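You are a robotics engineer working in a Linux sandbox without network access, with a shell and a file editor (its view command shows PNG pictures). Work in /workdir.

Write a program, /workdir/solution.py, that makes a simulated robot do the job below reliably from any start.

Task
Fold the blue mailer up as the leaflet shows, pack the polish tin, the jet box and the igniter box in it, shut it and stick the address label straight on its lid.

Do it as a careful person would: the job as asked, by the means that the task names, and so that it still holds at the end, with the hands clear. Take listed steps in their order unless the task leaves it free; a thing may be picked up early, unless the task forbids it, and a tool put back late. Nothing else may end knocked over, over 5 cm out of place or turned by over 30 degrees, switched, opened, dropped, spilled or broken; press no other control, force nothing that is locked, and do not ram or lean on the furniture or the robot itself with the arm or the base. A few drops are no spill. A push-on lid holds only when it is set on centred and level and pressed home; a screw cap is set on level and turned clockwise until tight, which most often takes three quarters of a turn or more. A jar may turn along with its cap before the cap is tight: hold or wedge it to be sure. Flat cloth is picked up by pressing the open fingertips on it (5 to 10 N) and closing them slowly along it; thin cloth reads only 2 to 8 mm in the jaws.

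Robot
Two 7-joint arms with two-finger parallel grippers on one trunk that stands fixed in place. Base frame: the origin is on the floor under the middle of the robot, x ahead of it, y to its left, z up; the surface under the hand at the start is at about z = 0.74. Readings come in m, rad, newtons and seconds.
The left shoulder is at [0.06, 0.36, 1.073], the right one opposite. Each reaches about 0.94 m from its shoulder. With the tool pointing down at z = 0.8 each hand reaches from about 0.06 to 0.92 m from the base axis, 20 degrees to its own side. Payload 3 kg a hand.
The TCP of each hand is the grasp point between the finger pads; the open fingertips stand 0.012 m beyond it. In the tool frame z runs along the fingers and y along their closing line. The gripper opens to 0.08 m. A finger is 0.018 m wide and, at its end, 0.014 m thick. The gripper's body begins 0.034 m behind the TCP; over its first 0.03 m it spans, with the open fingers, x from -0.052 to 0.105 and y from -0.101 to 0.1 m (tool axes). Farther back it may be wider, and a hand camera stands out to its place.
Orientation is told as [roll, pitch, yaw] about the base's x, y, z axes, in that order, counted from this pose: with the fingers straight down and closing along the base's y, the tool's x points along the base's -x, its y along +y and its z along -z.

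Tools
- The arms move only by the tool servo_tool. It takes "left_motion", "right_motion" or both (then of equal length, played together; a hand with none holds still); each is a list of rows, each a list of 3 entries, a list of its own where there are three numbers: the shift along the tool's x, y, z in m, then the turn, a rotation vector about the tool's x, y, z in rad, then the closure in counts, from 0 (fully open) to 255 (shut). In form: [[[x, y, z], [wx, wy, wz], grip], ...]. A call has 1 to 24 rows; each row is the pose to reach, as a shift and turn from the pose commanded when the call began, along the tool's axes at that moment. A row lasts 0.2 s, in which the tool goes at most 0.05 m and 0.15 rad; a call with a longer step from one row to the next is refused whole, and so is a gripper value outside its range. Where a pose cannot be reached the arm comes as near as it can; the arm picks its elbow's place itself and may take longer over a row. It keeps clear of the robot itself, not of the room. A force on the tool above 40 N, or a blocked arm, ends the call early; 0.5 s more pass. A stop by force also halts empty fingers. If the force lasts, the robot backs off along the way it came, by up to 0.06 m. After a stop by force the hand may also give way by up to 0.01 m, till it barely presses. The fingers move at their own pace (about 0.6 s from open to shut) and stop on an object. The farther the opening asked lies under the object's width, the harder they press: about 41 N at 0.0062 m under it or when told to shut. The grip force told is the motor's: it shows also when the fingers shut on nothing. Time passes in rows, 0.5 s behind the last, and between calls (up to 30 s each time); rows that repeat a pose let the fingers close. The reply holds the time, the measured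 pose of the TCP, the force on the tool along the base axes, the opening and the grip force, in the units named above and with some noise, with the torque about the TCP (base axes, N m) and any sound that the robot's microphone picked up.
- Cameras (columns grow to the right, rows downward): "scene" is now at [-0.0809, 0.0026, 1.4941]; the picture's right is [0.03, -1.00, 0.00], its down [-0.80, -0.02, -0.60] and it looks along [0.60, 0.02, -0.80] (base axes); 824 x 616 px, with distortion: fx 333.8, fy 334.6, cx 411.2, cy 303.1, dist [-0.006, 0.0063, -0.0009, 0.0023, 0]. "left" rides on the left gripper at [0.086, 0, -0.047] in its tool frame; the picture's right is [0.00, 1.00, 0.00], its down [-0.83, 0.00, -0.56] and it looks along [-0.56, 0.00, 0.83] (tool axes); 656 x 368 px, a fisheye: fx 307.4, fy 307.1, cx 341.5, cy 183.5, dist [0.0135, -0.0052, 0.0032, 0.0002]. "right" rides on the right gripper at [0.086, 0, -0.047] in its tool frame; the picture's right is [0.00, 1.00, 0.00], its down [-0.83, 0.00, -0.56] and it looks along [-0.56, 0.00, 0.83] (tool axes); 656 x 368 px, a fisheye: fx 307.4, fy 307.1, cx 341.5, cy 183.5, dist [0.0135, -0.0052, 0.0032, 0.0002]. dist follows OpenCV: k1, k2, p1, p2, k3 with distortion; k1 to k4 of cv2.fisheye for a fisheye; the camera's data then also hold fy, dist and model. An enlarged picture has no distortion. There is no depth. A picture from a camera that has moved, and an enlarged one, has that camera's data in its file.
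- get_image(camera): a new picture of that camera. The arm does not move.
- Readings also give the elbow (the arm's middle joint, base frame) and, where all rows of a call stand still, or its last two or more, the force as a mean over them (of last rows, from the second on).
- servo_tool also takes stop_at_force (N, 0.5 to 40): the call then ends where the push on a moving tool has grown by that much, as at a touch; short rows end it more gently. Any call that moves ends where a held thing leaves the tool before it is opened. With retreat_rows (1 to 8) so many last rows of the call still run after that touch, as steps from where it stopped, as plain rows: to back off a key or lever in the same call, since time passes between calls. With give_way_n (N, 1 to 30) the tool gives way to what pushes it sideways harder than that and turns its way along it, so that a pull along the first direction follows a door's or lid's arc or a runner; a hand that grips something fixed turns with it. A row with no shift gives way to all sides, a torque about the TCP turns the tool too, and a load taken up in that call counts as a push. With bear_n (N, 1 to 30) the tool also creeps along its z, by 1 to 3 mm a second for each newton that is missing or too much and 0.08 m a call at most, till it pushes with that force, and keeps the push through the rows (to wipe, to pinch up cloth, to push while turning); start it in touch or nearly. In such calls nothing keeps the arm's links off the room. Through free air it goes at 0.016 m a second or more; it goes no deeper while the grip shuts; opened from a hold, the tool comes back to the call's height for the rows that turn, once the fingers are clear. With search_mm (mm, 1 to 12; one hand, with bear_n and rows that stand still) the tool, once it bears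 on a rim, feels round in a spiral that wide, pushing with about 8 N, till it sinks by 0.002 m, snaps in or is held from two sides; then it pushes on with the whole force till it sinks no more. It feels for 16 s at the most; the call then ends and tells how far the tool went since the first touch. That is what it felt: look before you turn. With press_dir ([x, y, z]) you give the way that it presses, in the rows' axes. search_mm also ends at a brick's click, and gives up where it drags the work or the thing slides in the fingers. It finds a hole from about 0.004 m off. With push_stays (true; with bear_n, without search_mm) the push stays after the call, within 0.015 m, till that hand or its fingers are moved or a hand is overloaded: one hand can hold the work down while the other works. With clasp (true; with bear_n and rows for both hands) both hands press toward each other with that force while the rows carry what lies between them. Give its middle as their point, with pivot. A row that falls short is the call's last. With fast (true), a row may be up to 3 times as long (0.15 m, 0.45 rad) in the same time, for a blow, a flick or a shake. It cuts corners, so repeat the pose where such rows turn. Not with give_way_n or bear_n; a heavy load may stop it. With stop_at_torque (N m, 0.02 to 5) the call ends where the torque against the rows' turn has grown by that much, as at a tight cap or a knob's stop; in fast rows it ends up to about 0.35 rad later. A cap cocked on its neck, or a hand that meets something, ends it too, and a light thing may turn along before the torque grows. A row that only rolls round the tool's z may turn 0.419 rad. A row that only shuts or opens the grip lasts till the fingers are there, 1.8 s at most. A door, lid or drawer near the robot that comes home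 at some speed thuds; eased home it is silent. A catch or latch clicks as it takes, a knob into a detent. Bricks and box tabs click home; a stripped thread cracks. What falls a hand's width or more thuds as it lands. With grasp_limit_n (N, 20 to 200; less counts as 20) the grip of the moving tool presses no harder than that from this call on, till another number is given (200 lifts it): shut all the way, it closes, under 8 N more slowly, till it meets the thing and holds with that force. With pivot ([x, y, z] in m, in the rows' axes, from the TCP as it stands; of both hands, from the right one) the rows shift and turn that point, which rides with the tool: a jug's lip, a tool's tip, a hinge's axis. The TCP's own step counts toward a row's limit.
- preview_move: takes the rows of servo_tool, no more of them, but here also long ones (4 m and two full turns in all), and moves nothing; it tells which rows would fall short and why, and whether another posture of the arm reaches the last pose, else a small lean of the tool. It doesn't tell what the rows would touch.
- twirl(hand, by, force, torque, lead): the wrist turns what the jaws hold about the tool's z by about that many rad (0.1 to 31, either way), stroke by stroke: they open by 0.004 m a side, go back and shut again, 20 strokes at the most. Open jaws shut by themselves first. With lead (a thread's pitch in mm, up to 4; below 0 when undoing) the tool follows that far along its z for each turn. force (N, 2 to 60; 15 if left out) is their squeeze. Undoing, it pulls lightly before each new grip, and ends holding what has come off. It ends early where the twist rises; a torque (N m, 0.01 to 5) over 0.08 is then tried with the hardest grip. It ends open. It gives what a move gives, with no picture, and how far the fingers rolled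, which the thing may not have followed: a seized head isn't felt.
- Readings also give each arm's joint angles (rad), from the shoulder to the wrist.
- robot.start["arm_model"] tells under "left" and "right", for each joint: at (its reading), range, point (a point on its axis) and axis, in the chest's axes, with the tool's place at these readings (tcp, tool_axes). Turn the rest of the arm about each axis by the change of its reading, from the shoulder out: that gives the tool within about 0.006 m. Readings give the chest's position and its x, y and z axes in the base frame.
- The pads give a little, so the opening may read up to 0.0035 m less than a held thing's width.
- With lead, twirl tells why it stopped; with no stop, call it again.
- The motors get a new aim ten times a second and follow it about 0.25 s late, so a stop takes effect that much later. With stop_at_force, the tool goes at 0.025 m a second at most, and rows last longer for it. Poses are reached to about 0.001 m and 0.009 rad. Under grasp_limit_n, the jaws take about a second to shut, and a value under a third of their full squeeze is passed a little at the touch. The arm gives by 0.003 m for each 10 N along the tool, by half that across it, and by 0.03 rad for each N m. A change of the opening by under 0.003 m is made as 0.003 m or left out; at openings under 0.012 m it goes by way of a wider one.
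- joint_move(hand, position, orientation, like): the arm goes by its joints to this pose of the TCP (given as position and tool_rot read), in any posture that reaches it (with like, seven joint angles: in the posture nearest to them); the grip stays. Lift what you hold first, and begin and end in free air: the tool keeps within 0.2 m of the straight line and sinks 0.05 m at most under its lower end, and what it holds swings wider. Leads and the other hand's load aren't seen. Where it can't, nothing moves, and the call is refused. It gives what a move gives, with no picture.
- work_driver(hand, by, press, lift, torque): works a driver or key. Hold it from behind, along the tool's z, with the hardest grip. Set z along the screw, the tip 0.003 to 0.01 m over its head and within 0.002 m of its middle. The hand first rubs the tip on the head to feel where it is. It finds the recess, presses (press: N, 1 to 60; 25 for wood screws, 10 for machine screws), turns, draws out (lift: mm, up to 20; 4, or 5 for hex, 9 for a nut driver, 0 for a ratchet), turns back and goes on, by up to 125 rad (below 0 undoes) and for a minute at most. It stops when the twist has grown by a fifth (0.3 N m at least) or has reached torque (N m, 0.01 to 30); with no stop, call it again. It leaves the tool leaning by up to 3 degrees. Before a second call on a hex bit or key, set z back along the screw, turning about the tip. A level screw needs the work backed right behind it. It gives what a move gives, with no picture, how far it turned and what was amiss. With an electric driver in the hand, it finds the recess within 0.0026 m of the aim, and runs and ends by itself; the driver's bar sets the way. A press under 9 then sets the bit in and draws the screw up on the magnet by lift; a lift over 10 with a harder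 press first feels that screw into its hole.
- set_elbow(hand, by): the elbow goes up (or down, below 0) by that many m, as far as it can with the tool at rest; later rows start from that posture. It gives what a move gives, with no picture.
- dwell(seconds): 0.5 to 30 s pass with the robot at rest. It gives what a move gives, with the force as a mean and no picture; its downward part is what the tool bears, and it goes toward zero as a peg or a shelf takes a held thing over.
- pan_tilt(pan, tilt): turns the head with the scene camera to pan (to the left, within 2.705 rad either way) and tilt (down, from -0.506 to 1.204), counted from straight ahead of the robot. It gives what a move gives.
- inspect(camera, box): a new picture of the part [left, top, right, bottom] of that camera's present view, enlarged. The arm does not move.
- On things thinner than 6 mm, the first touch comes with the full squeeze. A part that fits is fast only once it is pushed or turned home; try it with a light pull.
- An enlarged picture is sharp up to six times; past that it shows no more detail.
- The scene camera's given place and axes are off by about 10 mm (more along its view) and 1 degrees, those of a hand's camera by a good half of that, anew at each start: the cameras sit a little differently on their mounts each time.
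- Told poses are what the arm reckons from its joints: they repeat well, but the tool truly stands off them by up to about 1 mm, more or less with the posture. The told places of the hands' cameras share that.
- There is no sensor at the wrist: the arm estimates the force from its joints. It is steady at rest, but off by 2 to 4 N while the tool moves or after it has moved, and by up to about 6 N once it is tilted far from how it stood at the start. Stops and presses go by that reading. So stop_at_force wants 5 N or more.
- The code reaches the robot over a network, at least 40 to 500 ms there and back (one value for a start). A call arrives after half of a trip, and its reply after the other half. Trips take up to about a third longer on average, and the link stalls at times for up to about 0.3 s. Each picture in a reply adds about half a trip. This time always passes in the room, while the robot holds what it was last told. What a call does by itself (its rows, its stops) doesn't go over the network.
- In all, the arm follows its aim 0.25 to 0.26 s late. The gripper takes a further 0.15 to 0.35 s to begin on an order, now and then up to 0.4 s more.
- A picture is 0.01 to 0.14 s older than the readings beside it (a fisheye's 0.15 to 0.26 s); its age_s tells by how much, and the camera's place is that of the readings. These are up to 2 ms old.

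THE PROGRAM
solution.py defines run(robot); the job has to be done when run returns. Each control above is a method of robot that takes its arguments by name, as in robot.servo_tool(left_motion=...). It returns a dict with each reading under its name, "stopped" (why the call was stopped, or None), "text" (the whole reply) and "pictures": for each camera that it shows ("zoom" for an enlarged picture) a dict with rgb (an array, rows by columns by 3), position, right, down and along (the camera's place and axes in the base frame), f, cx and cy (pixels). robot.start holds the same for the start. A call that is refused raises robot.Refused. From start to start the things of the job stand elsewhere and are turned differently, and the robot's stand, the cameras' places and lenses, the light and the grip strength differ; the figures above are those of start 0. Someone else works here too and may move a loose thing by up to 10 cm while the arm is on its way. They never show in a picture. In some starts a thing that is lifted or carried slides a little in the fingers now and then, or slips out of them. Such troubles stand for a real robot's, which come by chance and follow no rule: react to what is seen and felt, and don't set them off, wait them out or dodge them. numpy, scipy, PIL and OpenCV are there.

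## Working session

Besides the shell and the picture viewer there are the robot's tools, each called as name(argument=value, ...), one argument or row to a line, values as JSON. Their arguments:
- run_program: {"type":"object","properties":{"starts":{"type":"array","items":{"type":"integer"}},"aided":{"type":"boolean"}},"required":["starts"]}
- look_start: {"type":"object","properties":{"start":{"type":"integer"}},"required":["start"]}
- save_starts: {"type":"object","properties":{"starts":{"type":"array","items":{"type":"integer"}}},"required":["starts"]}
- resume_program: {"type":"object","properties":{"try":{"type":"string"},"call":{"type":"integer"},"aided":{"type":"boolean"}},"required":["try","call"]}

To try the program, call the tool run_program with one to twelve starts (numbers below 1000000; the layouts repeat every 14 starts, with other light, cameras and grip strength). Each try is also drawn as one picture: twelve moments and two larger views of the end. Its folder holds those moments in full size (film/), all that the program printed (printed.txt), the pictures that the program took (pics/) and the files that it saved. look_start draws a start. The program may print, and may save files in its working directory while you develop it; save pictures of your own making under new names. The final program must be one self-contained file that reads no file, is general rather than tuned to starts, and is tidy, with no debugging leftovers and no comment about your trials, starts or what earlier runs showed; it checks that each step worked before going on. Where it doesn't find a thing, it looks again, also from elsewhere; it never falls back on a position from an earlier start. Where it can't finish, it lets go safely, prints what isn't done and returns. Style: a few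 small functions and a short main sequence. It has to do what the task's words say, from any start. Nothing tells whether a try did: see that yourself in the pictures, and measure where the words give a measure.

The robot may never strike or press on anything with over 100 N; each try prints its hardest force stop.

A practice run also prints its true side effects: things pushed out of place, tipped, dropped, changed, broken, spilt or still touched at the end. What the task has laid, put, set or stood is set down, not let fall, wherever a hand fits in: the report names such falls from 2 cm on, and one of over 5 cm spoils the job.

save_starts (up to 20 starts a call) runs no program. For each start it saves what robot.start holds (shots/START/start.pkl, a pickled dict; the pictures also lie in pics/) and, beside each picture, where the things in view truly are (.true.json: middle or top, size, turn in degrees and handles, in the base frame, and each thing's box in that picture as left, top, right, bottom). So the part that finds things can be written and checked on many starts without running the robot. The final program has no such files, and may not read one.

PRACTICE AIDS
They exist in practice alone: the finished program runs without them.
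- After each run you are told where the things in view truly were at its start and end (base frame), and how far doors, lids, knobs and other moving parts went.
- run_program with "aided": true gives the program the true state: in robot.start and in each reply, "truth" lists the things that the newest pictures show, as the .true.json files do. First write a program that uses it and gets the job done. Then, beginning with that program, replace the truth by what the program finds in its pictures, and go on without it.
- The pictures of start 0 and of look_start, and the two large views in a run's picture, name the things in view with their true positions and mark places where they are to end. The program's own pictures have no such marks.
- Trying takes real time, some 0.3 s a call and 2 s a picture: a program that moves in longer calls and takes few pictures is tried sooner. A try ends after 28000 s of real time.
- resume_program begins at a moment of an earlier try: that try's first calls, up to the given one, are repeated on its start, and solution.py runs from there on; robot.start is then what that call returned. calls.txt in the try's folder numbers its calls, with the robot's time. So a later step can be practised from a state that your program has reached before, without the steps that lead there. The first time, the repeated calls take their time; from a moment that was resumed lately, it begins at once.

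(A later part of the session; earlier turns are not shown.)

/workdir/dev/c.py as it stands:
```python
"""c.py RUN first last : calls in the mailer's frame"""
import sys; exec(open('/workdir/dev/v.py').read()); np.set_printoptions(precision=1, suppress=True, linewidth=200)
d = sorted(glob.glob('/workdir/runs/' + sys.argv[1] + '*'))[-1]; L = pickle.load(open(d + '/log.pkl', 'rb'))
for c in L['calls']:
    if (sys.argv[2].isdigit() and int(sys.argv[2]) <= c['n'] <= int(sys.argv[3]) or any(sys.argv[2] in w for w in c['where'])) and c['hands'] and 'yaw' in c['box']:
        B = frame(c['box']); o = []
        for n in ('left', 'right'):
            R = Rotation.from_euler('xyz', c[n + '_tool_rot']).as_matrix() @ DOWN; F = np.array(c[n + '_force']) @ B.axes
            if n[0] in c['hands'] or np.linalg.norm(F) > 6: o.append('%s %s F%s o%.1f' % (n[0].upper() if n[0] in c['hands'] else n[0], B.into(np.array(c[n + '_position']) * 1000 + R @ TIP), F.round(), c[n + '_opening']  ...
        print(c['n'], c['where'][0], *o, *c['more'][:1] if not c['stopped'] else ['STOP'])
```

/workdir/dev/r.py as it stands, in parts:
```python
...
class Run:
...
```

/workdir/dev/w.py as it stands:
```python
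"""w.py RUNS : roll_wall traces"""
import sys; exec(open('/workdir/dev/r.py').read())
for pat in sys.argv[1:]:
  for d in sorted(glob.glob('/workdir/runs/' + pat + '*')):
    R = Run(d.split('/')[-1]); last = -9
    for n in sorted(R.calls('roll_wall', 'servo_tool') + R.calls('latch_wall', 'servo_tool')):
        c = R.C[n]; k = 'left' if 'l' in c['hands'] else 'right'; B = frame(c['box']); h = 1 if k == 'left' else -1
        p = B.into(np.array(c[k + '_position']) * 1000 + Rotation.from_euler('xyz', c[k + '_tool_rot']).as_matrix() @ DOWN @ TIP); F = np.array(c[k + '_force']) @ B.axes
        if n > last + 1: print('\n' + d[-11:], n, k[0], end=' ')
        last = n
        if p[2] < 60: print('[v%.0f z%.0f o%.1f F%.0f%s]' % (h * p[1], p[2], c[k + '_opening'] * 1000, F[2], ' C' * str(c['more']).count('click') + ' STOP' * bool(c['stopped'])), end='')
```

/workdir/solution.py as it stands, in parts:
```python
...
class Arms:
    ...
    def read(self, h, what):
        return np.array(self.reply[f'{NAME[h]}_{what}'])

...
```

```bash
cd /workdir; python3 dev/w.py 099 | cut -c1-900; echo; python3 dev/c.py 099_start23 25 31; sed -n 607p solution.py; python3 - <<'E'
exec(open('/workdir/dev/r.py').read())
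R=Run('099_start21')
for n in range(281,341):
    c=R.C[n]; t=(c['truth'] or {}).get('igniter box')
    if t: print(n,c['where'][0],t['centre'],t['yaw'],t['tilt'])
    elif c['name']=='servo_tool' and 'l' in c['hands'] and c['where'][0].split(':')[0] in('pick','pack','let_go'): print('  ',n,c['where'][0],np.round(np.array(c['left_position'])*1000),np.round(np.degrees(c['left_tool_rot'])),c['left_force'][2],c['left_opening'],c['left_grip_force'],c['stopped'] and c['stopped'][:60],c['more'][:1])
E
```

```text
099_start21 169 l [v86 z28 o30.4 F5][v93 z27 o9.0 F9][v94 z22 o9.0 F8][v94 z22 o13.0 F22][v95 z24 o9.0 F1][v94 z22 o9.0 F7][v94 z22 o13.0 F22][v95 z25 o9.0 F2][v95 z22 o9.0 F7][v94 z20 o13.0 F17 C C][v94 z20 o13.0 F22]
099_start21 211 r [v86 z27 o29.8 F4][v93 z27 o9.1 F9][v94 z21 o9.1 F5 C C][v93 z20 o13.2 F16][v93 z20 o13.2 F21]
099_start23 194 l [v86 z27 o30.0 F3][v94 z27 o9.0 F6][v94 z22 o9.0 F6][v94 z22 o12.9 F21][v95 z24 o9.0 F0][v95 z22 o9.0 F7][v95 z22 o12.9 F19][v95 z24 o9.0 F-1][v96 z22 o9.0 F5][v95 z22 o12.9 F20][v95 z24 o9.0 F-1][v95 z22 o9.0 F5][v95 z22 o12.9 F19][v95 z24 o9.0 F-0][v96 z22 o9.0 F5][v95 z22 o12.9 F20][v95 z24 o9.0 F-2][v96 z22 o9.0 F6][v95 z22 o12.9 F20][v95 z24 o9.0 F-1][v95 z22 o9.0 F6][v94 z22 o12.9 F18][v95 z24 o9.0 F-2][v96 z22 o9.0 F6][v95 z22 o12.9 F21][v95 z24 o9.0 F-0][v96 z22 o9.0 F7][v94 z22 o12.9 F21][v95 z24 o9.0 F-1][v95 z22 o9.0 F5][v94 z22 o12.9 F20]
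099_start24 172 l [v88 z29 o30.2 F6][v89 z28 o22.0 F2 STOP][v93 z27 o8.9 F8][v95 z20 o9.1 F3 C C][v93 z19 o13.1 F15][v93 z19 o13.1 F18]
099_start24 209 r [v85 z27 o30.0 F0][v93 z24 o2.7 F0][v96 z23 o2.7 F0][v97 z23 o2.7 F0][v97 z23 o2.7 F1][v97 z23 o2.7 F0][v97 z23 o2.7 F1][v97 z23 o2.7 F0][v97 z23 o2.7 F-1][v97 z23 o2.7 F0][v96 z23 o2.7 F-0]
099_start24 242 r [v86 z28 o30.4 F3][v93 z27 o8.9 F9][v95 z20 o9.1 F3 C C][v94 z19 o13.1 F14][v94 z19 o13.1 F18]

25 raise_front:596 l [55.8 71.4  6.1] F[-5.  1. 20.] o80.0 R [-145.5  -30.1    3.9] F[-0. -1.  1.] o0.0
26 raise_front:599 l [55.8 71.4  6.1] F[-5.  2. 20.] o80.0 R [-144.8  -30.     2.2] F[-1. -0.  0.] o0.0
27 raise_front:600 l [55.8 71.4  6.1] F[-5.  1. 20.] o80.0 R [-144.7  -29.5   -0.3] F[ 0. -1.  6.] o0.0
28 raise_front:602 l [55.8 71.4  6.1] F[-5.  2. 20.] o80.0 R [-144.6  -30.     1.3] F[-0. -0.  1.] o0.0
29 raise_front:603 l [57.9 71.9  6.1] F[-1.  0. 19.] o80.0 R [-134.4  -30.4    0.8] F[-10.  -2.   4.] o0.0
30 raise_front:605 l [57.9 71.9  6.1] F[-0.  0. 18.] o80.0 R [-134.1  -30.    -0.3] F[-14.  -3.  14.] o0.0
31 raise_front:607 R [-132.9  -30.8    0.6] F[-1.  0.  1.] o0.0 STOP
146 hold_side:571 R [ -13.9 -191.7  141.4] F[0. 1. 3.] o70.2
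148 hold:557 R [ -13.5 -162.4   10.2] F[-1. -1.  0.] o70.2
149 hold:558 R [ -13.5 -162.9    4.5] F[ 1. -0.  3.] o70.2
150 press:402 R [ -13.4 -162.8    4. ] F[-5. -1. 24.] o70.2
162 hold_side:571 L [  4.2 216.6 140.3] F[-1. -0.  0.] o79.6
164 hold:557 L [  4.1 196.6   7.1] F[-1. -1.  0.] o79.6
165 hold:558 L [  4.  196.7   3.2] F[-2. -0.  6.] o79.2
166 press:402 L [  4.  196.7   3. ] F[-8.  2. 22.] o79.2
189 lift_side:776 R [ 61.9 -94.1 213.8] F[-0.  2. 10.] o2.7
190 lift_side:777 L [-24.7 233.9  44.5] F[ 0.  0. -1.] o0.0 r [ 62.1 -94.7 213.9] F[ 1. -0. 12.] o2.7
191 lift_side:778 L [-24.8 210.3 111.1] F[ 0.  2. -2.] o0.0 r [ 62.1 -95.1 213.8] F[ 1. -0. 12.] o2.7
192 lift_side:780 L [-24.9 192.8  87.5] F[-1.  2.  2.] o0.0 R [ 61.9 -49.3 207.4] F[ 1. -1. 10.] o2.7
193 lift_side:781 L [-25.4 109.7 117.1] F[ 1.  3. -0.] o0.0 r [ 62.1 -49.2 207.4] F[ 1. -1. 10.] o2.7
    job.move(h, *[at(swing(hinge, (-1, 0), 58.3, a) + min(a, 10) * .15 * UP) for a in angles])
281 look:455 [0.501, 0.394, 0.757] -84.0 0
282 find:851 [0.501, 0.394, 0.757] -84.0 0
283 find:854 [0.501, 0.394, 0.757] -84.0 0
285 approach:881 [0.501, 0.394, 0.757] -84.0 0
286 approach:881 [0.501, 0.394, 0.757] -84.0 0
   287 pick:895 [501. 394. 773.] [ -0.  -0. -84.] 2.7 0.05 0.0 None []
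   288 pick:896 [501. 394. 767.] [ -0.  -0. -84.] 2.7 0.05 0.2 None []
   289 pick:899 [501. 394. 767.] [ -0.  -0. -84.] 2.3 0.0 26.9 None []
   294 let_go:1101 [501. 394. 767.] [ -0.  -0. -84.] 2.5 0.035 0.2 None []
   295 let_go:1102 [501. 394. 837.] [ -0.  -0. -84.] 3.1 0.035 0.1 None []
   296 let_go:1103 [ 501.  425. 1010.] [  0.  -0. -84.] 2.4 0.035 0.0 None []
299 look:455 [0.569, 0.408, 0.757] -91.0 0
300 find:851 [0.569, 0.408, 0.757] -91.0 0
301 find:854 [0.569, 0.408, 0.757] -91.0 0
303 approach:881 [0.569, 0.408, 0.757] -91.0 0
304 approach:881 [0.569, 0.408, 0.757] -91.0 0
   305 pick:895 [570. 408. 773.] [  0.   0. -90.] 2.8 0.05 0.1 None []
   306 pick:896 [570. 408. 767.] [  0.   0. -90.] 2.0 0.05 0.2 None []
   307 pick:899 [570. 408. 767.] [  0.   0. -90.] 1.9 0.0311 35.2 None []
   308 pick:900 [569. 409. 837.] [  0.   0. -90.] 1.4 0.0 27.7 stopped in row 3 (left hand): the held thing left the tool;  ['stopped in row 3 (left hand): the held thing left the tool; the commanded pose is now the measured one']
   309 pick:900 [569. 410. 837.] [  0.   0. -90.] 1.5 0.0 27.2 None []
   310 pack:907 [479. 198. 840.] [ 0. -0.  2.] 1.2 0.0 27.1 None []
   315 let_go:1101 [480. 198. 840.] [ 0. -0.  2.] 1.2 0.035 0.1 None []
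   316 let_go:1102 [480. 198. 909.] [ 0. -0.  2.] 1.8 0.035 0.1 None []
   317 let_go:1103 [ 479.  228. 1010.] [ 0. -0.  2.] 1.4 0.035 0.0 None []
321 look:455 [0.569, 0.408, 0.757] -91.0 0
322 find:851 [0.569, 0.408, 0.757] -91.0 0
323 find:854 [0.569, 0.408, 0.757] -91.0 0
325 approach:881 [0.569, 0.408, 0.757] -91.0 0
326 approach:881 [0.569, 0.408, 0.757] -91.0 0
   327 pick:895 [569. 410. 773.] [  0.   0. -90.] 2.9 0.05 0.1 None []
   328 pick:896 [569. 410. 767.] [  0.   0. -90.] 3.3 0.05 0.0 None []
   329 pick:899 [569. 410. 767.] [  0.   0. -90.] 3.0 0.0311 34.8 None []
   330 pick:900 [569. 409. 836.] [ -0.   0. -90.] 1.2 0.0311 34.5 None []
   331 pack:907 [480. 199. 839.] [0. 0. 2.] 2.6 0.0311 34.9 None []
332 confirm:460 [0.482, 0.198, 0.83] 2.0 0
   333 pack:910 [492.  -7. 826.] [0. 0. 2.] 3.2 0.0311 34.8 None []
   334 pack:912 [493.  -7. 780.] [0. 0. 2.] 1.5 0.0311 34.8 None []
   335 pack:913 [493.  -7. 772.] [0. 0. 2.] 2.9 0.0311 34.8 None []
   336 pack:914 [493.  -7. 772.] [0. 0. 2.] 2.2 0.0391 0.0 None []
   337 pack:915 [483.  -8. 901.] [ 0. -0.  3.] 1.2 0.0795 0.0 None []
338 pack:916 [0.495, -0.007, 0.751] 2.0 0
   339 pack:917 [464. 217. 941.] [ 0. -0.  3.] 4.1 0.0795 0.1 None []
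```

```bash
cd /workdir; ls; wc -l src/*
```

```text
__pycache__
a.png
all.png
b.png
build
dev
geo0.py
mk
mont
pics
pr
rect.py
runs
shots
solution.py
src
src_089
start0
t.py
  103 src/1geo.py
  157 src/2see.py
   60 src/3things.py
   95 src/4arms.py
  134 src/5job.py
  292 src/6fold.py
  228 src/7pack.py
   58 src/8main.py
 1127 total
```

```bash
cd /workdir; cat src/1* src/2* src/3*
```

```text
"""Folds the blue mailer, packs it, shuts it and labels it.

Lengths are in mm and angles in degrees. A thing's own frame has u ahead, v to the left and z up; a hand is also the sign
of its side. The hinges of the mailer are named as its panels, and count from 0 in the flat blank.
"""
import contextlib
import re
from collections import namedtuple

import cv2
import numpy as np
from scipy.optimize import minimize
from scipy.spatial.transform import Rotation

LEFT, RIGHT = 1, -1
NAME = {LEFT: 'left', RIGHT: 'right'}
DOWN = np.diag([-1., 1., -1.])
UP = np.array([0., 0., 1.])
TABLE = 740
TIP = (0, 0, 12)
LENS = (86, 0, -47)
SIGHT = (-.56, 0, .83)
POSTURE = [0, -.47, 0, 2.58, 0, 1.04, 0]


class Trouble(Exception):
    """A step did not work."""


def require(condition, trouble):
    if not condition:
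        raise Trouble(trouble)


# ---------------------------------------------------------------- geometry

def sin(degrees):
    return np.sin(np.radians(degrees))


def cos(degrees):
    return np.cos(np.radians(degrees))


def turn(axis, degrees):
    c, s, i = cos(degrees), sin(degrees), 'xyz'.index(axis)
    return np.roll([[1, 0, 0], [0, c, -s], [0, s, c]], (i, i), (0, 1))


def aim(yaw=0, lean=0, roll=0):
    """Tool axes: at yaw 0 the camera is on the robot's side, lean raises the camera, roll tips the closing line."""
    return turn('z', yaw) @ turn('y', lean) @ turn('x', roll) @ DOWN


class Frame:
    def __init__(self, origin, axes):
        self.origin, self.axes = np.array(origin, float), axes

    def out(self, points):
        return self.origin + np.asarray(points, float) @ self.axes.T

    def into(self, points):
        return (np.asarray(points, float) - self.origin) @ self.axes

    def turned(self, about, axis, degrees):
        axes = self.axes @ turn(axis, degrees)
        return Frame(self.out(about) - axes @ about, axes)

    def pose(self, place, tool, point=TIP, gap=None):
        """The hand's pose that brings a point of the tool to a place in this frame; without a gap the jaws stay as they are."""
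        return self.out(np.asarray(place, float) - tool @ point), self.axes @ tool, gap

    def carry(self, goal, pose):
        """Where a hand's pose goes when this frame is taken to the goal."""
        return goal.out(self.into(pose[0])), goal.axes @ self.axes.T @ pose[1], pose[2]


def frame(state):
    axes = turn('z', state['yaw']) @ turn('y', state.get('pitch', 0)) @ turn('x', state.get('roll', 0))
    return Frame([state[k] for k in 'xyz'], axes)


def swing(hinge, out, radius, angle):
    """The point of a panel at a radius from its level hinge; out is the way that the panel points when it lies flat."""
    return np.array([*(np.array(hinge) + np.array(out) * radius * cos(angle)), radius * sin(angle)])


def lowest(tool, gap=0):
    """The point of the fingertips that meets a level surface first."""
    dip = np.sign(np.round(tool[2, :2], 2))
    return np.array([-9 * dip[0], -(gap / 2 + 14) * dip[1], 12])


def behind(point, push, tool):
    """Where the middle of a fingertip is that pushes a point of the card this way."""
    return point - np.array(push) * (1.5 + np.abs(push @ tool[:, :2]) @ (9, 7))


def finger(side, gap):
    """The middle of one fingertip."""
    return 0, side * (gap / 2 + 7), 12


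# ---------------------------------------------------------------- seeing

MOUNTS = {(camera, i): 10 if i < 3 else 1 for camera in ('scene', 'left', 'right') for i in range(6)}


class View:
    """A picture and its camera. A state holds each camera's mounting error under (camera, 0..5)."""

    def __init__(self, picture, camera, white=1):
        self.picture, self.camera = picture, camera
        self.rgb = cv2.GaussianBlur((picture['rgb'] / white).astype(np.float32), (0, 0), .7)
        self.told = Frame(np.array(picture['position']) * 1000, np.column_stack([picture[k] for k in ('right', 'down', 'along')]))

    def eye(self, state):
        error = [state.get((self.camera, i), 0.) for i in range(6)]
        return Frame(self.told.out(error[:3]), self.told.axes @ Rotation.from_rotvec(np.radians(error[3:])).as_matrix())

    def project(self, state, points):
        p, lens = self.eye(state).into(points), self.picture
        flat, k = p[..., :2] / np.maximum(p[..., 2:], 1), lens.get('dist', np.zeros(5))
        q = (flat ** 2).sum(-1, keepdims=True) + 1e-12
        if lens.get('model') == 'fisheye':
            angle = np.arctan(np.sqrt(q))
            flat = flat * angle * np.polyval([*k[::-1], 1], angle ** 2) / np.sqrt(q)
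        else:
            skew = np.array([k[3], k[2]])
            flat = flat * (1 + k[0] * q + k[1] * q * q + 2 * (flat @ skew)[..., None]) + skew * q
        return flat * [lens['f'], lens.get('fy', lens['f'])] + [lens['cx'], lens['cy']]

    def colours(self, pixels):
        return cv2.remap(self.rgb, pixels.astype(np.float32), None, cv2.INTER_LINEAR, borderValue=(np.nan,) * 3)


class Shape:
    """A thing of one colour, as a tree of convex panels: name -> (parent, hinge's middle, way out, corners, cut edges)."""

    def __init__(self, panels, tint, size, thickness=0, fold=0, band=5):
        self.panels, self.tint, self.size, self.half, self.fold, self.band = panels, tint, size, thickness / 2, fold, band
        self.sides, rows = [], []
        for i, (_, _, _, corners, cut) in enumerate(panels.values()):
            a = np.array(corners, float)
            along = np.roll(a, -1, 0) - a
            outward = along[:, ::-1] * [1, -1] / np.hypot(*along.T)[:, None]
            outward *= np.sign(((a - a.mean(0)) * outward).sum(1))[:, None]
            self.sides.append((outward, (a * outward).sum(1)))
            for j, count in enumerate(np.ceil(np.hypot(*along.T) / (2 + self.half))):
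                rows += [(i, j in cut, *(a[j] + along[j] * k / count), 0, *outward[j], 0) for k in np.arange(.5, count)]
        rows = np.array(rows)
        self.owner, self.cut, self.points, self.outward = rows[:, 0].astype(int), rows[:, 1] > 0, rows[:, 2:5], rows[:, 5:]

    def frames(self, state):
        found = {None: frame(state)}
        for name, (parent, hinge, way, _, _) in self.panels.items():
            axes = found[parent].axes @ turn('z', way) @ turn('y', -state.get(name, self.fold if parent else 0))
            found[name] = Frame(found[parent].out((*hinge, 0 if parent else self.half)), axes)
        return list(found.values())[1:]

    def edges(self, state, eye):
        """Points along the edges of the faces that are turned to the eye, and at each the ways out of the face and along its edge."""
        frames = self.frames(state)
        origins, axes = np.array([f.origin for f in frames]), np.array([f.axes for f in frames])
        origins += axes[..., 2] * self.half * np.sign(((eye - origins) * axes[..., 2]).sum(1))[:, None]
        spun = lambda vectors: np.einsum('nij,nj->ni', axes[self.owner], vectors)
        return origins[self.owner] + spun(self.points), spun(self.outward), spun(np.cross(UP, self.outward))

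    def depth(self, state, eye, points):
        """How far behind each point the eye's ray meets the thing first."""
        nearest = np.full(len(points), np.inf)
        for panel, (outward, limit) in zip(self.frames(state), self.sides):
            start, rays = panel.into(eye), (points - eye) @ panel.axes
            share = (np.sign(start[2]) * self.half - start[2]) / (rays[:, 2] + 1e-9)
            inside = ((start[:2] + share[:, None] * rays[:, :2]) @ outward.T <= limit).all(1) & (share > 0)
            nearest[inside] = np.minimum(nearest, share)[inside]
        return (nearest - 1) * np.linalg.norm(points - eye, axis=1)

    def outline(self, state, eye):
        """The edges, and which of them show from the eye as a border of the thing's colour."""
        points, outward, along = self.edges(state, eye)
        rim = self.cut & ((self.half == 0) | (((eye - points) * outward).sum(1) > .3 * np.linalg.norm(eye - points, axis=1)))
        free = np.isinf(self.depth(state, eye, points + outward * (1 + self.half)))
        return points, outward, along, (rim | free) & (self.depth(state, eye, points) > -2)


def match(shape, view, state, reach):
    """For the edge points that should show: their index, the picture's normal there, and the nearest border of the colour."""
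    points, outward, along, shown = shape.outline(state, view.eye(state).origin)
    pixels = view.project(state, points)
    normal = view.project(state, points + outward) - pixels
    tangent = view.project(state, points + along) - pixels
    across = tangent[:, ::-1] * [1, -1] / (np.hypot(*tangent.T)[:, None] + 1e-9)
    across *= np.sign((across * normal).sum(1))[:, None]
    steps = np.arange(-reach - 2, reach + 2.1, .5)
    tint = shape.tint(view.colours(pixels[:, None] + across[:, None] * steps[:, None]))
    shown &= np.isfinite(tint[:, len(steps) // 2])
    border = (tint[:, 4:-5] > 0) & (tint[:, 5:-4] <= 0) & (tint[:, :-9] > 0)
    nearest = np.where(border, np.abs(steps[4:-5] + .25), np.inf).argmin(1)
    window = nearest[:, None] + np.arange(9)
    fall = np.nan_to_num(np.take_along_axis(-np.diff(tint), window, 1)).clip(0) ** 2 + 1e-12
    offset = np.where(border.any(1), (fall * (steps[window] + .25)).sum(1) / fall.sum(1), np.nan)
    return np.flatnonzero(shown), across[shown], (pixels + across * offset[:, None])[shown], offset[shown]


def fit(shape, views, start, spread, reaches=(16, 8, 8, 4, 4, 3)):
    """Varies the entries named in spread, held toward start by those spreads, till the edges lie on those in the views."""
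    names, scale, change = list(spread), np.array(list(spread.values()), float), np.zeros(len(spread))
    varied = lambda change: {**start, **{n: start.get(n, 0) + d for n, d in zip(names, change * scale)}}
    for reach in reaches:
        found = [[a[np.isfinite(m[3])] for a in m] for m in (match(shape, view, varied(change), reach) for view in views)]

        def misses(change):
            state = varied(change)
            return np.concatenate([((view.project(state, shape.edges(state, view.eye(state).origin)[0][index]) - border) * across).sum(1)
                                   for view, (index, across, border, _) in zip(views, found)])
        miss = misses(change)
        slope = np.column_stack([(misses(change + step) - miss) / 1e-3 for step in np.eye(len(names)) * 1e-3])
        step = np.zeros(len(names))
        for width in reach / np.array([1, 2, 3, 4, 4]):
            weighted = slope.T / (1 + ((miss + slope @ step) / width) ** 2) ** 2 / width ** 2 / 3
            step = -np.linalg.solve(weighted @ slope + np.eye(len(names)), weighted @ miss + change)
        change = change + step
    return varied(change)


def support(shape, view, state):
    """The share of the edge points that should show which lie on a border of the colour."""
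    offset = match(shape, view, state, 2)[3]
    return np.isfinite(offset).sum() / max(len(offset), 1)


def ground(centre, half, cell):
    """A level square grid of points around a centre."""
    ticks = np.arange(-(half // cell), half // cell + 1) * cell
    return np.stack([*np.meshgrid(ticks, ticks, indexing='ij'), np.zeros((len(ticks),) * 2)], -1) + centre


def table_colour(view):
    """The table is the commonest light colour in front of the robot; all colours are measured against it."""
    seen = view.colours(view.project({}, ground((0, 0, 0), 500, 20) * [.4, 1, 1] + (620, 0, TABLE))).reshape(-1, 3)
    low, high = np.nanpercentile(seen[:, 0], [60, 85])
    return np.median(seen[(seen[:, 0] >= low) & (seen[:, 0] <= high)], 0)


def search(shape, view, state, radius, yaws):
    """The place and turn within a radius where the thing's silhouette covers its colour best, and a score up to 1."""
    centre, eye, best = frame(state).origin, view.eye(state).origin, (-1, state)
    size, cell = shape.size, 1.5 + 2 * shape.half
    seen = (shape.tint(view.colours(view.project(state, ground(centre, radius + size, cell)))) > 0).astype(np.float32)
    patch = ground(centre, size, cell)
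    for yaw in yaws:
        inside = np.isfinite(shape.depth({**state, 'yaw': yaw}, eye, patch.reshape(-1, 3))).reshape(patch.shape[:2]).astype(np.float32)
        band = cv2.dilate(inside, cv2.getStructuringElement(cv2.MORPH_ELLIPSE, (shape.band,) * 2)) - inside
        scores = cv2.matchTemplate(seen, inside / inside.sum() - band / band.sum(), cv2.TM_CCORR)
        x, y = centre[:2] + (np.array(np.unravel_index(scores.argmax(), scores.shape)) - (len(scores) - 1) / 2) * cell
        best = max(best, (scores.max(), {**state, 'x': x, 'y': y, 'yaw': yaw}), key=lambda pair: pair[0])
    return best[1], best[0]


def tint(*rules):
    """A measure that is positive where, for each rule, the weighted red, green and blue pass its last number."""
    rules = np.array(rules, np.float32)
    return lambda rgb: (rgb @ rules[:, :3].T - rules[:, 3]).min(-1)


def oblong(length, half_width, start=0):
    return [(start, -half_width), (length, -half_width), (length, half_width), (start, half_width)]


def mailer_panels():
    ear = [(0, -28.5), (4, -29), (54.5, -29), (58, -25.5), (58, 13.7), (32, 27), (0, 28.7)]
    wing = [(0, 3.2), (10, 4.6), (20, 10), (39, 27), (54.5, 53), (54.5, 94.3), (0, 113.8)]
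    flap = [(0, -83), (40, -83), (51.7, -76), (57.2, -62), (57.2, 62), (51.7, 76), (40, 83), (0, 83)]
    inner = [(0, -59.3), (61.3, -56.5), (61.3, 56.5), (0, 59.3)]
    flipped = lambda corners, sign: [(t, sign * w) for t, w in corners]
    panels = {'base': (None, (0, 0), 0, oblong(61.5, 98, -61.5), []),
              'front wall': ('base', (-61.5, 0), 180, oblong(62.9, 96.5), [1]),
              'back wall': ('base', (61.5, 0), 0, oblong(63, 96.5), []),
              'lid': ('back wall', (63, 0), 0, oblong(119.6, 88.5), []),
              'tuck flap': ('lid', (119.6, 0), 0, flap, range(7))}
    for h, side in NAME.items():
        panels.update({f'{side} front ear': ('front wall', (32.2, -h * 95), -h * 90, flipped(ear, h), range(6)),
                       f'{side} back ear': ('back wall', (32.2, h * 95), h * 90, flipped(ear, -h), range(6)),
                       f'{side} wing': ('lid', (0, h * 87), h * 90, flipped(wing, -h), range(6)),
                       f'{side} wall': ('base', (0, h * 98.3), h * 90, oblong(63.1, 63.5), [0, 2]),
                       f'{side} wall top': (f'{side} wall', (63.1, 0), 0, oblong(6.8, 59.5), [0, 2]),
                       f'{side} inner wall': (f'{side} wall top', (6.8, 0), 0, inner, range(3))})
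    return panels


def carton_panels(length, width, height):
    panels = {'top': (None, (0, 0), 0, oblong(length / 2, width / 2, -length / 2), [])}
    for way, out, across in ((0, length, width), (90, width, length), (180, length, width), (270, width, length)):
        panels[way] = ('top', (cos(way) * out / 2, sin(way) * out / 2), way, oblong(height, across / 2), [])
    return panels


def sheet_panels(corners):
    return {'top': (None, (0, 0), 0, corners, range(len(corners)))}


MAILER = Shape(mailer_panels(), tint((-.55, -.5, 1, .06)), 330, thickness=3)
LABEL = Shape(sheet_panels(oblong(47.5, 35, -47.5)), tint((1, 0, 0, 1)), 75, band=11)
TIN = Shape(sheet_panels([(24 * cos(a), 24 * sin(a)) for a in range(0, 360, 15)]), lambda rgb: rgb[..., 2] - .85 * rgb[..., :2].min(-1), 40)
JETS = Shape(carton_panels(56, 40, 17), tint((-1, .73, 0, .01), (0, 1, -1, 0)), 60, fold=-90, band=9)
IGNITER = Shape(carton_panels(85, 32, 17), tint((1, -.95, -.95, .03), (0, -3.5, 5, 0)), 70, fold=-90)

# half length, half width, about how high the top is over the table, and the least score of a true sighting
Thing = namedtuple('Thing', 'shape length width height score')
THINGS = {'polish tin': Thing(TIN, 27, 27, 23, .5), 'jet box': Thing(JETS, 28, 20, 23, .35),
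          'igniter box': Thing(IGNITER, 42.5, 16, 25, .3), 'label': Thing(LABEL, 47.5, 35, 75, .64)}
# an item's place across the mailer, and the roll of the hand that puts it there
ITEMS = {'polish tin': (39, 12), 'jet box': (-45, -12), 'igniter box': (-6, 0)}

# The room (u from, u to, v from, v to) that the mailer and the hands need while it is open, half folded, packed and shut.
ROOM_OPEN = [(-85, 60, -298, 0), (-85, 76, -243, 243), (0, 172, -233, 165), (0, 240, -152, 152), (0, 312, -95, 95)]
ROOM_HALF = [(-85, 76, -243, 112), (-58, 8, -378, 0), (0, 130, -170, 170)]
ROOM_PACK = [(-75, 85, -112, 112), (50, 75, -145, 145)]
ROOM_SHUT = [(-75, 130, -200, 112), (40, 145, -262, 100)]
```

```bash
cd /workdir; cat src/4* src/5*
```

```text
# ---------------------------------------------------------------- moving

class Arms:
    """Takes the hands through poses (position, tool axes, gap or None) in the base frame."""

    def __init__(self, robot):
        self.robot, self.reply, self.clicks = robot, robot.start, 0
        self.gap = {h: 80 for h in NAME}
        self.goal = {h: self.measured(h) for h in NAME}

    def read(self, h, what):
        return np.array(self.reply[f'{NAME[h]}_{what}'])

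    def measured(self, h):
        return self.read(h, 'position') * 1000, Rotation.from_euler('xyz', self.read(h, 'tool_rot')).as_matrix() @ DOWN, None

    def opening(self, h):
        return self.read(h, 'opening') * 1000

    def fill_in(self, paths, step):
        """The paths with so many poses between that none lies more than a step or 8 degrees from the one before."""
        dense = {h: [] for h in paths}
        for legs in zip(*[zip([self.goal[h], *path], path) for h, path in paths.items()]):
            spins = [Rotation.from_matrix(a[1].T @ b[1]).as_rotvec() for a, b in legs]
            lengths = [np.linalg.norm(b[0] - a[0]) / step for a, b in legs] + [np.linalg.norm(spin) / .14 for spin in spins]
            count = max(int(np.ceil(max(lengths) - 1e-3)), 1)
            for h, (a, b), spin in zip(paths, legs, spins):
                self.gap[h] = self.gap[h] if b[2] is None else b[2]
                dense[h] += [(a[0] + (b[0] - a[0]) * k, a[1] @ Rotation.from_rotvec(spin * k).as_matrix(), self.gap[h])
                             for k in np.arange(1, count + 1) / count]
        return dense

    def rows(self, h, poses):
        start, axes, _ = self.goal[h]
        return [[((p - start) @ axes / 1000).tolist(), Rotation.from_matrix(axes.T @ tool).as_rotvec().tolist(), 255 - 255 * float(gap) / 80]
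                for p, tool, gap in poses]

    def send(self, paths, options):
        """One call of the servo; gives the number of rows that are done with."""
        self.reply = self.robot.servo_tool(**{f'{NAME[h]}_motion': self.rows(h, path) for h, path in paths.items()}, **options)
        self.clicks += self.reply['text'].count('click')
        stop = self.reply['stopped']
        if stop:
            self.goal = {h: self.measured(h) for h in NAME}
            if 'left the tool' in stop:
                return max(int(re.search(r'row (\d+)', stop)[1]) - 1, 1)
            require('as was asked' in stop, stop)
            return 10 ** 6
        for h, path in paths.items():
            here, there = self.measured(h), path[-1]
            short = np.linalg.norm(here[0] - there[0]) > 17 or Rotation.from_matrix(here[1].T @ there[1]).magnitude() > .07
            self.goal[h] = here if short or 'bear_n' in options else (*there[:2], None)
            require(not short, f'the {NAME[h]} hand fell short')
        return 24

    def play(self, paths, step=40, **options):
        paths = self.fill_in(paths, step)
        while all(paths.values()):
            done = self.send({h: path[:24] for h, path in paths.items()}, options)
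            paths = {h: path[done:] for h, path in paths.items()}

    def move(self, h, *poses, **options):
        self.play({h: poses}, **options)

    def shift(self, h, by, **options):
        self.move(h, (self.goal[h][0] + by, self.goal[h][1], None), **options)

    def jaws(self, h, gap):
        self.move(h, (*self.goal[h][:2], gap))

    def holds(self, h, width):
        return abs(self.opening(h) - width) < 1.2 + width / 12

    def grip(self, h, width, what):
        self.jaws(h, 0)
        require(self.holds(h, width), f'the {what} is not in the jaws')

    def press(self, h, force):
        """Presses down with a force that stays till the hand is moved."""
        self.move(h, *[self.goal[h]] * 8, bear_n=force, press_dir=(-self.goal[h][1][2]).tolist(), push_stays=True)

    def let_off(self, h, by=(0, 0, 20)):
        self.shift(h, by)
        self.goal[h] = self.measured(h)

    def park(self, *hands):
        """Takes hands, or both, out of the scene camera's sight of the table, and their elbows back up."""
        self.play({h: [(np.array([450, h * 390, TABLE + 320]), aim(-h * 20), None)] for h in hands or NAME})
        for h in hands or NAME:
            if abs(self.read(h, 'joint angles')[0]) > .3:
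                self.reply = self.robot.joint_move(hand=NAME[h], position=self.read(h, 'position').tolist(),
                                                   orientation=self.read(h, 'tool_rot').tolist(), like=POSTURE)
                self.goal[h] = self.measured(h)


# ---------------------------------------------------------------- keeping track

class Job(Arms):
    """The arms, the cameras and what is known of the mailer."""

    def __init__(self, robot):
        super().__init__(robot)
        self.white, self.state, self.overview, self.clutter, self.loose = {}, {}, None, None, list(THINGS)

    @property
    def box(self):
        return frame(self.state)

    def at(self, *pose, **more):
        return self.box.pose(*pose, **more)

    def tip(self, h, point):
        place, axes, _ = self.measured(h)
        return self.box.into(place + axes @ point)

    def picture(self, camera):
        picture = self.robot.get_image(camera=camera)['pictures'][camera]
        if camera not in self.white:
            self.white[camera] = table_colour(View(picture, camera))
        return View(picture, camera, self.white[camera])

    def zoom(self, centre, half):
        """An enlarged picture from the scene camera that reaches half to either side of a point."""
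        view = self.overview
        reach = half * view.picture['f'] / np.linalg.norm(centre - view.told.origin) * np.array([[-1, -.75], [1, .75]])
        corners = np.clip(view.project(self.state, centre) + reach, 0, view.rgb.shape[1::-1])
        picture = self.robot.inspect(camera='scene', box=corners.astype(int).ravel().tolist())['pictures']['zoom']
        return View(picture, 'scene', self.white['scene'])

    def look(self, hinges={}, doubtful=None):
        """Parks the hands and finds the mailer anew, with the angles of hinges that are to be near the given ones."""
        self.park()
        view = self.zoom(self.box.out((40, 0, 40)), 310)
        self.state = track(view, {**self.state, **hinges}, hinges, doubtful)

    def confirm(self):
        """Makes sure, just before touching it, that nobody has moved the mailer."""
        seen, _ = search(MAILER, self.zoom(self.box.out((40, 0, 40)), 380), self.state, 120, [self.state['yaw']])
        require(np.linalg.norm(frame(seen).origin - self.box.origin) < 12, 'the mailer was moved')

    def placed(self, x, y, z, yaw=0):
        """The state of another thing, seen by the same cameras."""
        return {**{key: self.state[key] for key in MOUNTS}, 'x': x, 'y': y, 'z': z, 'yaw': yaw}


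def track(view, state, hinges, doubtful):
    """Finds the mailer near its last place and fits the hinges; a doubtful one is also tried at all smaller angles."""
    def agreement(angle):
        offsets = match(MAILER, view, {**state, doubtful: angle}, 3)[3]
        return np.where(np.isfinite(offsets), 1, -1).sum() - .15 * abs(angle - state[doubtful])
    state, score = search(MAILER, view, state, 120, state['yaw'] + np.arange(-12, 13, 3))
    require(score > .3, 'the mailer is not in sight')
    state = fit(MAILER, [view], state, {'x': 10, 'y': 10, 'yaw': 3})
    if doubtful:
        state[doubtful] = max(np.arange(state[doubtful] + 12, -30, -2), key=agreement)
    return fit(MAILER, [view], state, {'x': 10, 'y': 10, 'yaw': 3, **{name: 8 for name in hinges}})


def view_from_above(job, h, spot, yaw, height):
    tool = aim(-h * yaw, 15)
    sight = tool @ SIGHT
    job.move(h, *[job.at((*spot, 0) + sight / sight[2] * height, tool, LENS, 80)] * 2)
    return job.picture(NAME[h])


def find_blank(job):
    """Searches the table for the flat blank, turning the head if need be."""
    job.park()
    for pan in (None, 0, .5, -.5):
        if pan is not None:
            job.robot.pan_tilt(pan=pan, tilt=.9)
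        job.overview = job.picture('scene')
        job.state, score = search(MAILER, job.overview, dict(x=500, y=0, z=TABLE, yaw=0), 400, range(-45, 46, 3))
        if score > .35:
            return
    raise Trouble('the blank is not in sight')


def survey(job):
    """Views the blank with all three cameras, which gives its place and how each camera sits on its mount."""
    find_blank(job)
    views = [job.zoom(job.box.out((60, 0, 0)), 310)]
    for h in NAME:
        views += [view_from_above(job, h, (70, h * v), yaw, height) for v, yaw, height in ((190, 15, 340), (0, 15, 280), (50, 135, 340))]
        job.park(h)
    job.state = fit(MAILER, views, job.state, {**MOUNTS, 'x': 50, 'y': 50, 'z': 2, 'yaw': 5}, (40, 30, 20, 12, 8, 5, 3, 3, 2))
    require(all(support(MAILER, view, job.state) > .5 for view in views), 'the views of the blank do not agree')
    job.clutter = clutter(job, job.zoom(job.box.out((60, 0, 0)), 560))


def clutter(job, view):
    """The edges of all else on the table, and of the table itself, as points."""
    points, eye = ground(job.box.origin, 520, 4), view.eye(job.state).origin
    steep = cv2.morphologyEx(view.colours(view.project(job.state, points)), cv2.MORPH_GRADIENT, np.ones((3, 3))).max(-1) > .2
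    card = np.isfinite(MAILER.depth(job.state, eye, points.reshape(-1, 3))).reshape(steep.shape)
    return points[steep & (cv2.dilate(card.astype(np.uint8), np.ones((7, 7))) == 0)]


def clearest(job, room, berth=0):
    """The place nearest to the best reach of both arms at which the mailer has this room, and the items a berth."""
    view = job.zoom(job.box.out((60, 0, 0)), 560)
    found = {name: spot(job, name, view) for name in job.loose}
    points = np.vstack([job.clutter] + [outline(name, state, berth if name in ITEMS else 6) for name, state in found.items() if state])

    def cost(place):
        u, v, _ = Frame((*place[:2], 0), turn('z', place[2])).into(points).T
        inside = np.max([np.min([u - near, far - u, v - right, left - v], 0) for near, far, right, left in room], 0)
        return inside.clip(0).sum() + np.sum(((place - (490, 0, 2)) / (4, 10, 1.2)) ** 2)
    steps = np.vstack([np.zeros(3), np.diag([25, 25, 4])])
    starts = [(x, job.state['y'] + y, 0) for x in (job.state['x'], 490) for y in (-60, 0, 60)]
    best = min((minimize(cost, start, method='Nelder-Mead', options={'initial_simplex': start + steps}) for start in starts), key=lambda r: r.fun)
    return dict(zip(('x', 'y', 'yaw'), best.x))


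def spot(job, name, view, near=None):
    """Searches a view for a thing: close to a place, or else on the side of the hand that takes it. Gives its state, or None."""
    thing = THINGS[name]
    start = frame(near).origin if near else (660, 230 if name in ITEMS else -230, job.state['z'] + thing.height)
    state, score = search(thing.shape, view, job.placed(*start), 130 if near else 400, range(-90, 90, 9) if thing.length > thing.width else [0])
    return state if score > thing.score else None


def outline(name, state, berth=0):
    """Points around a thing's top."""
    length, width = THINGS[name][1:3]
    ring = np.array([(cos(a), sin(a), 0) for a in range(0, 360, 8)])
    return frame(state).out(ring / (np.abs(ring).max(1)[:, None] if length > width else 1) * (length + berth, width + berth, 0))
```

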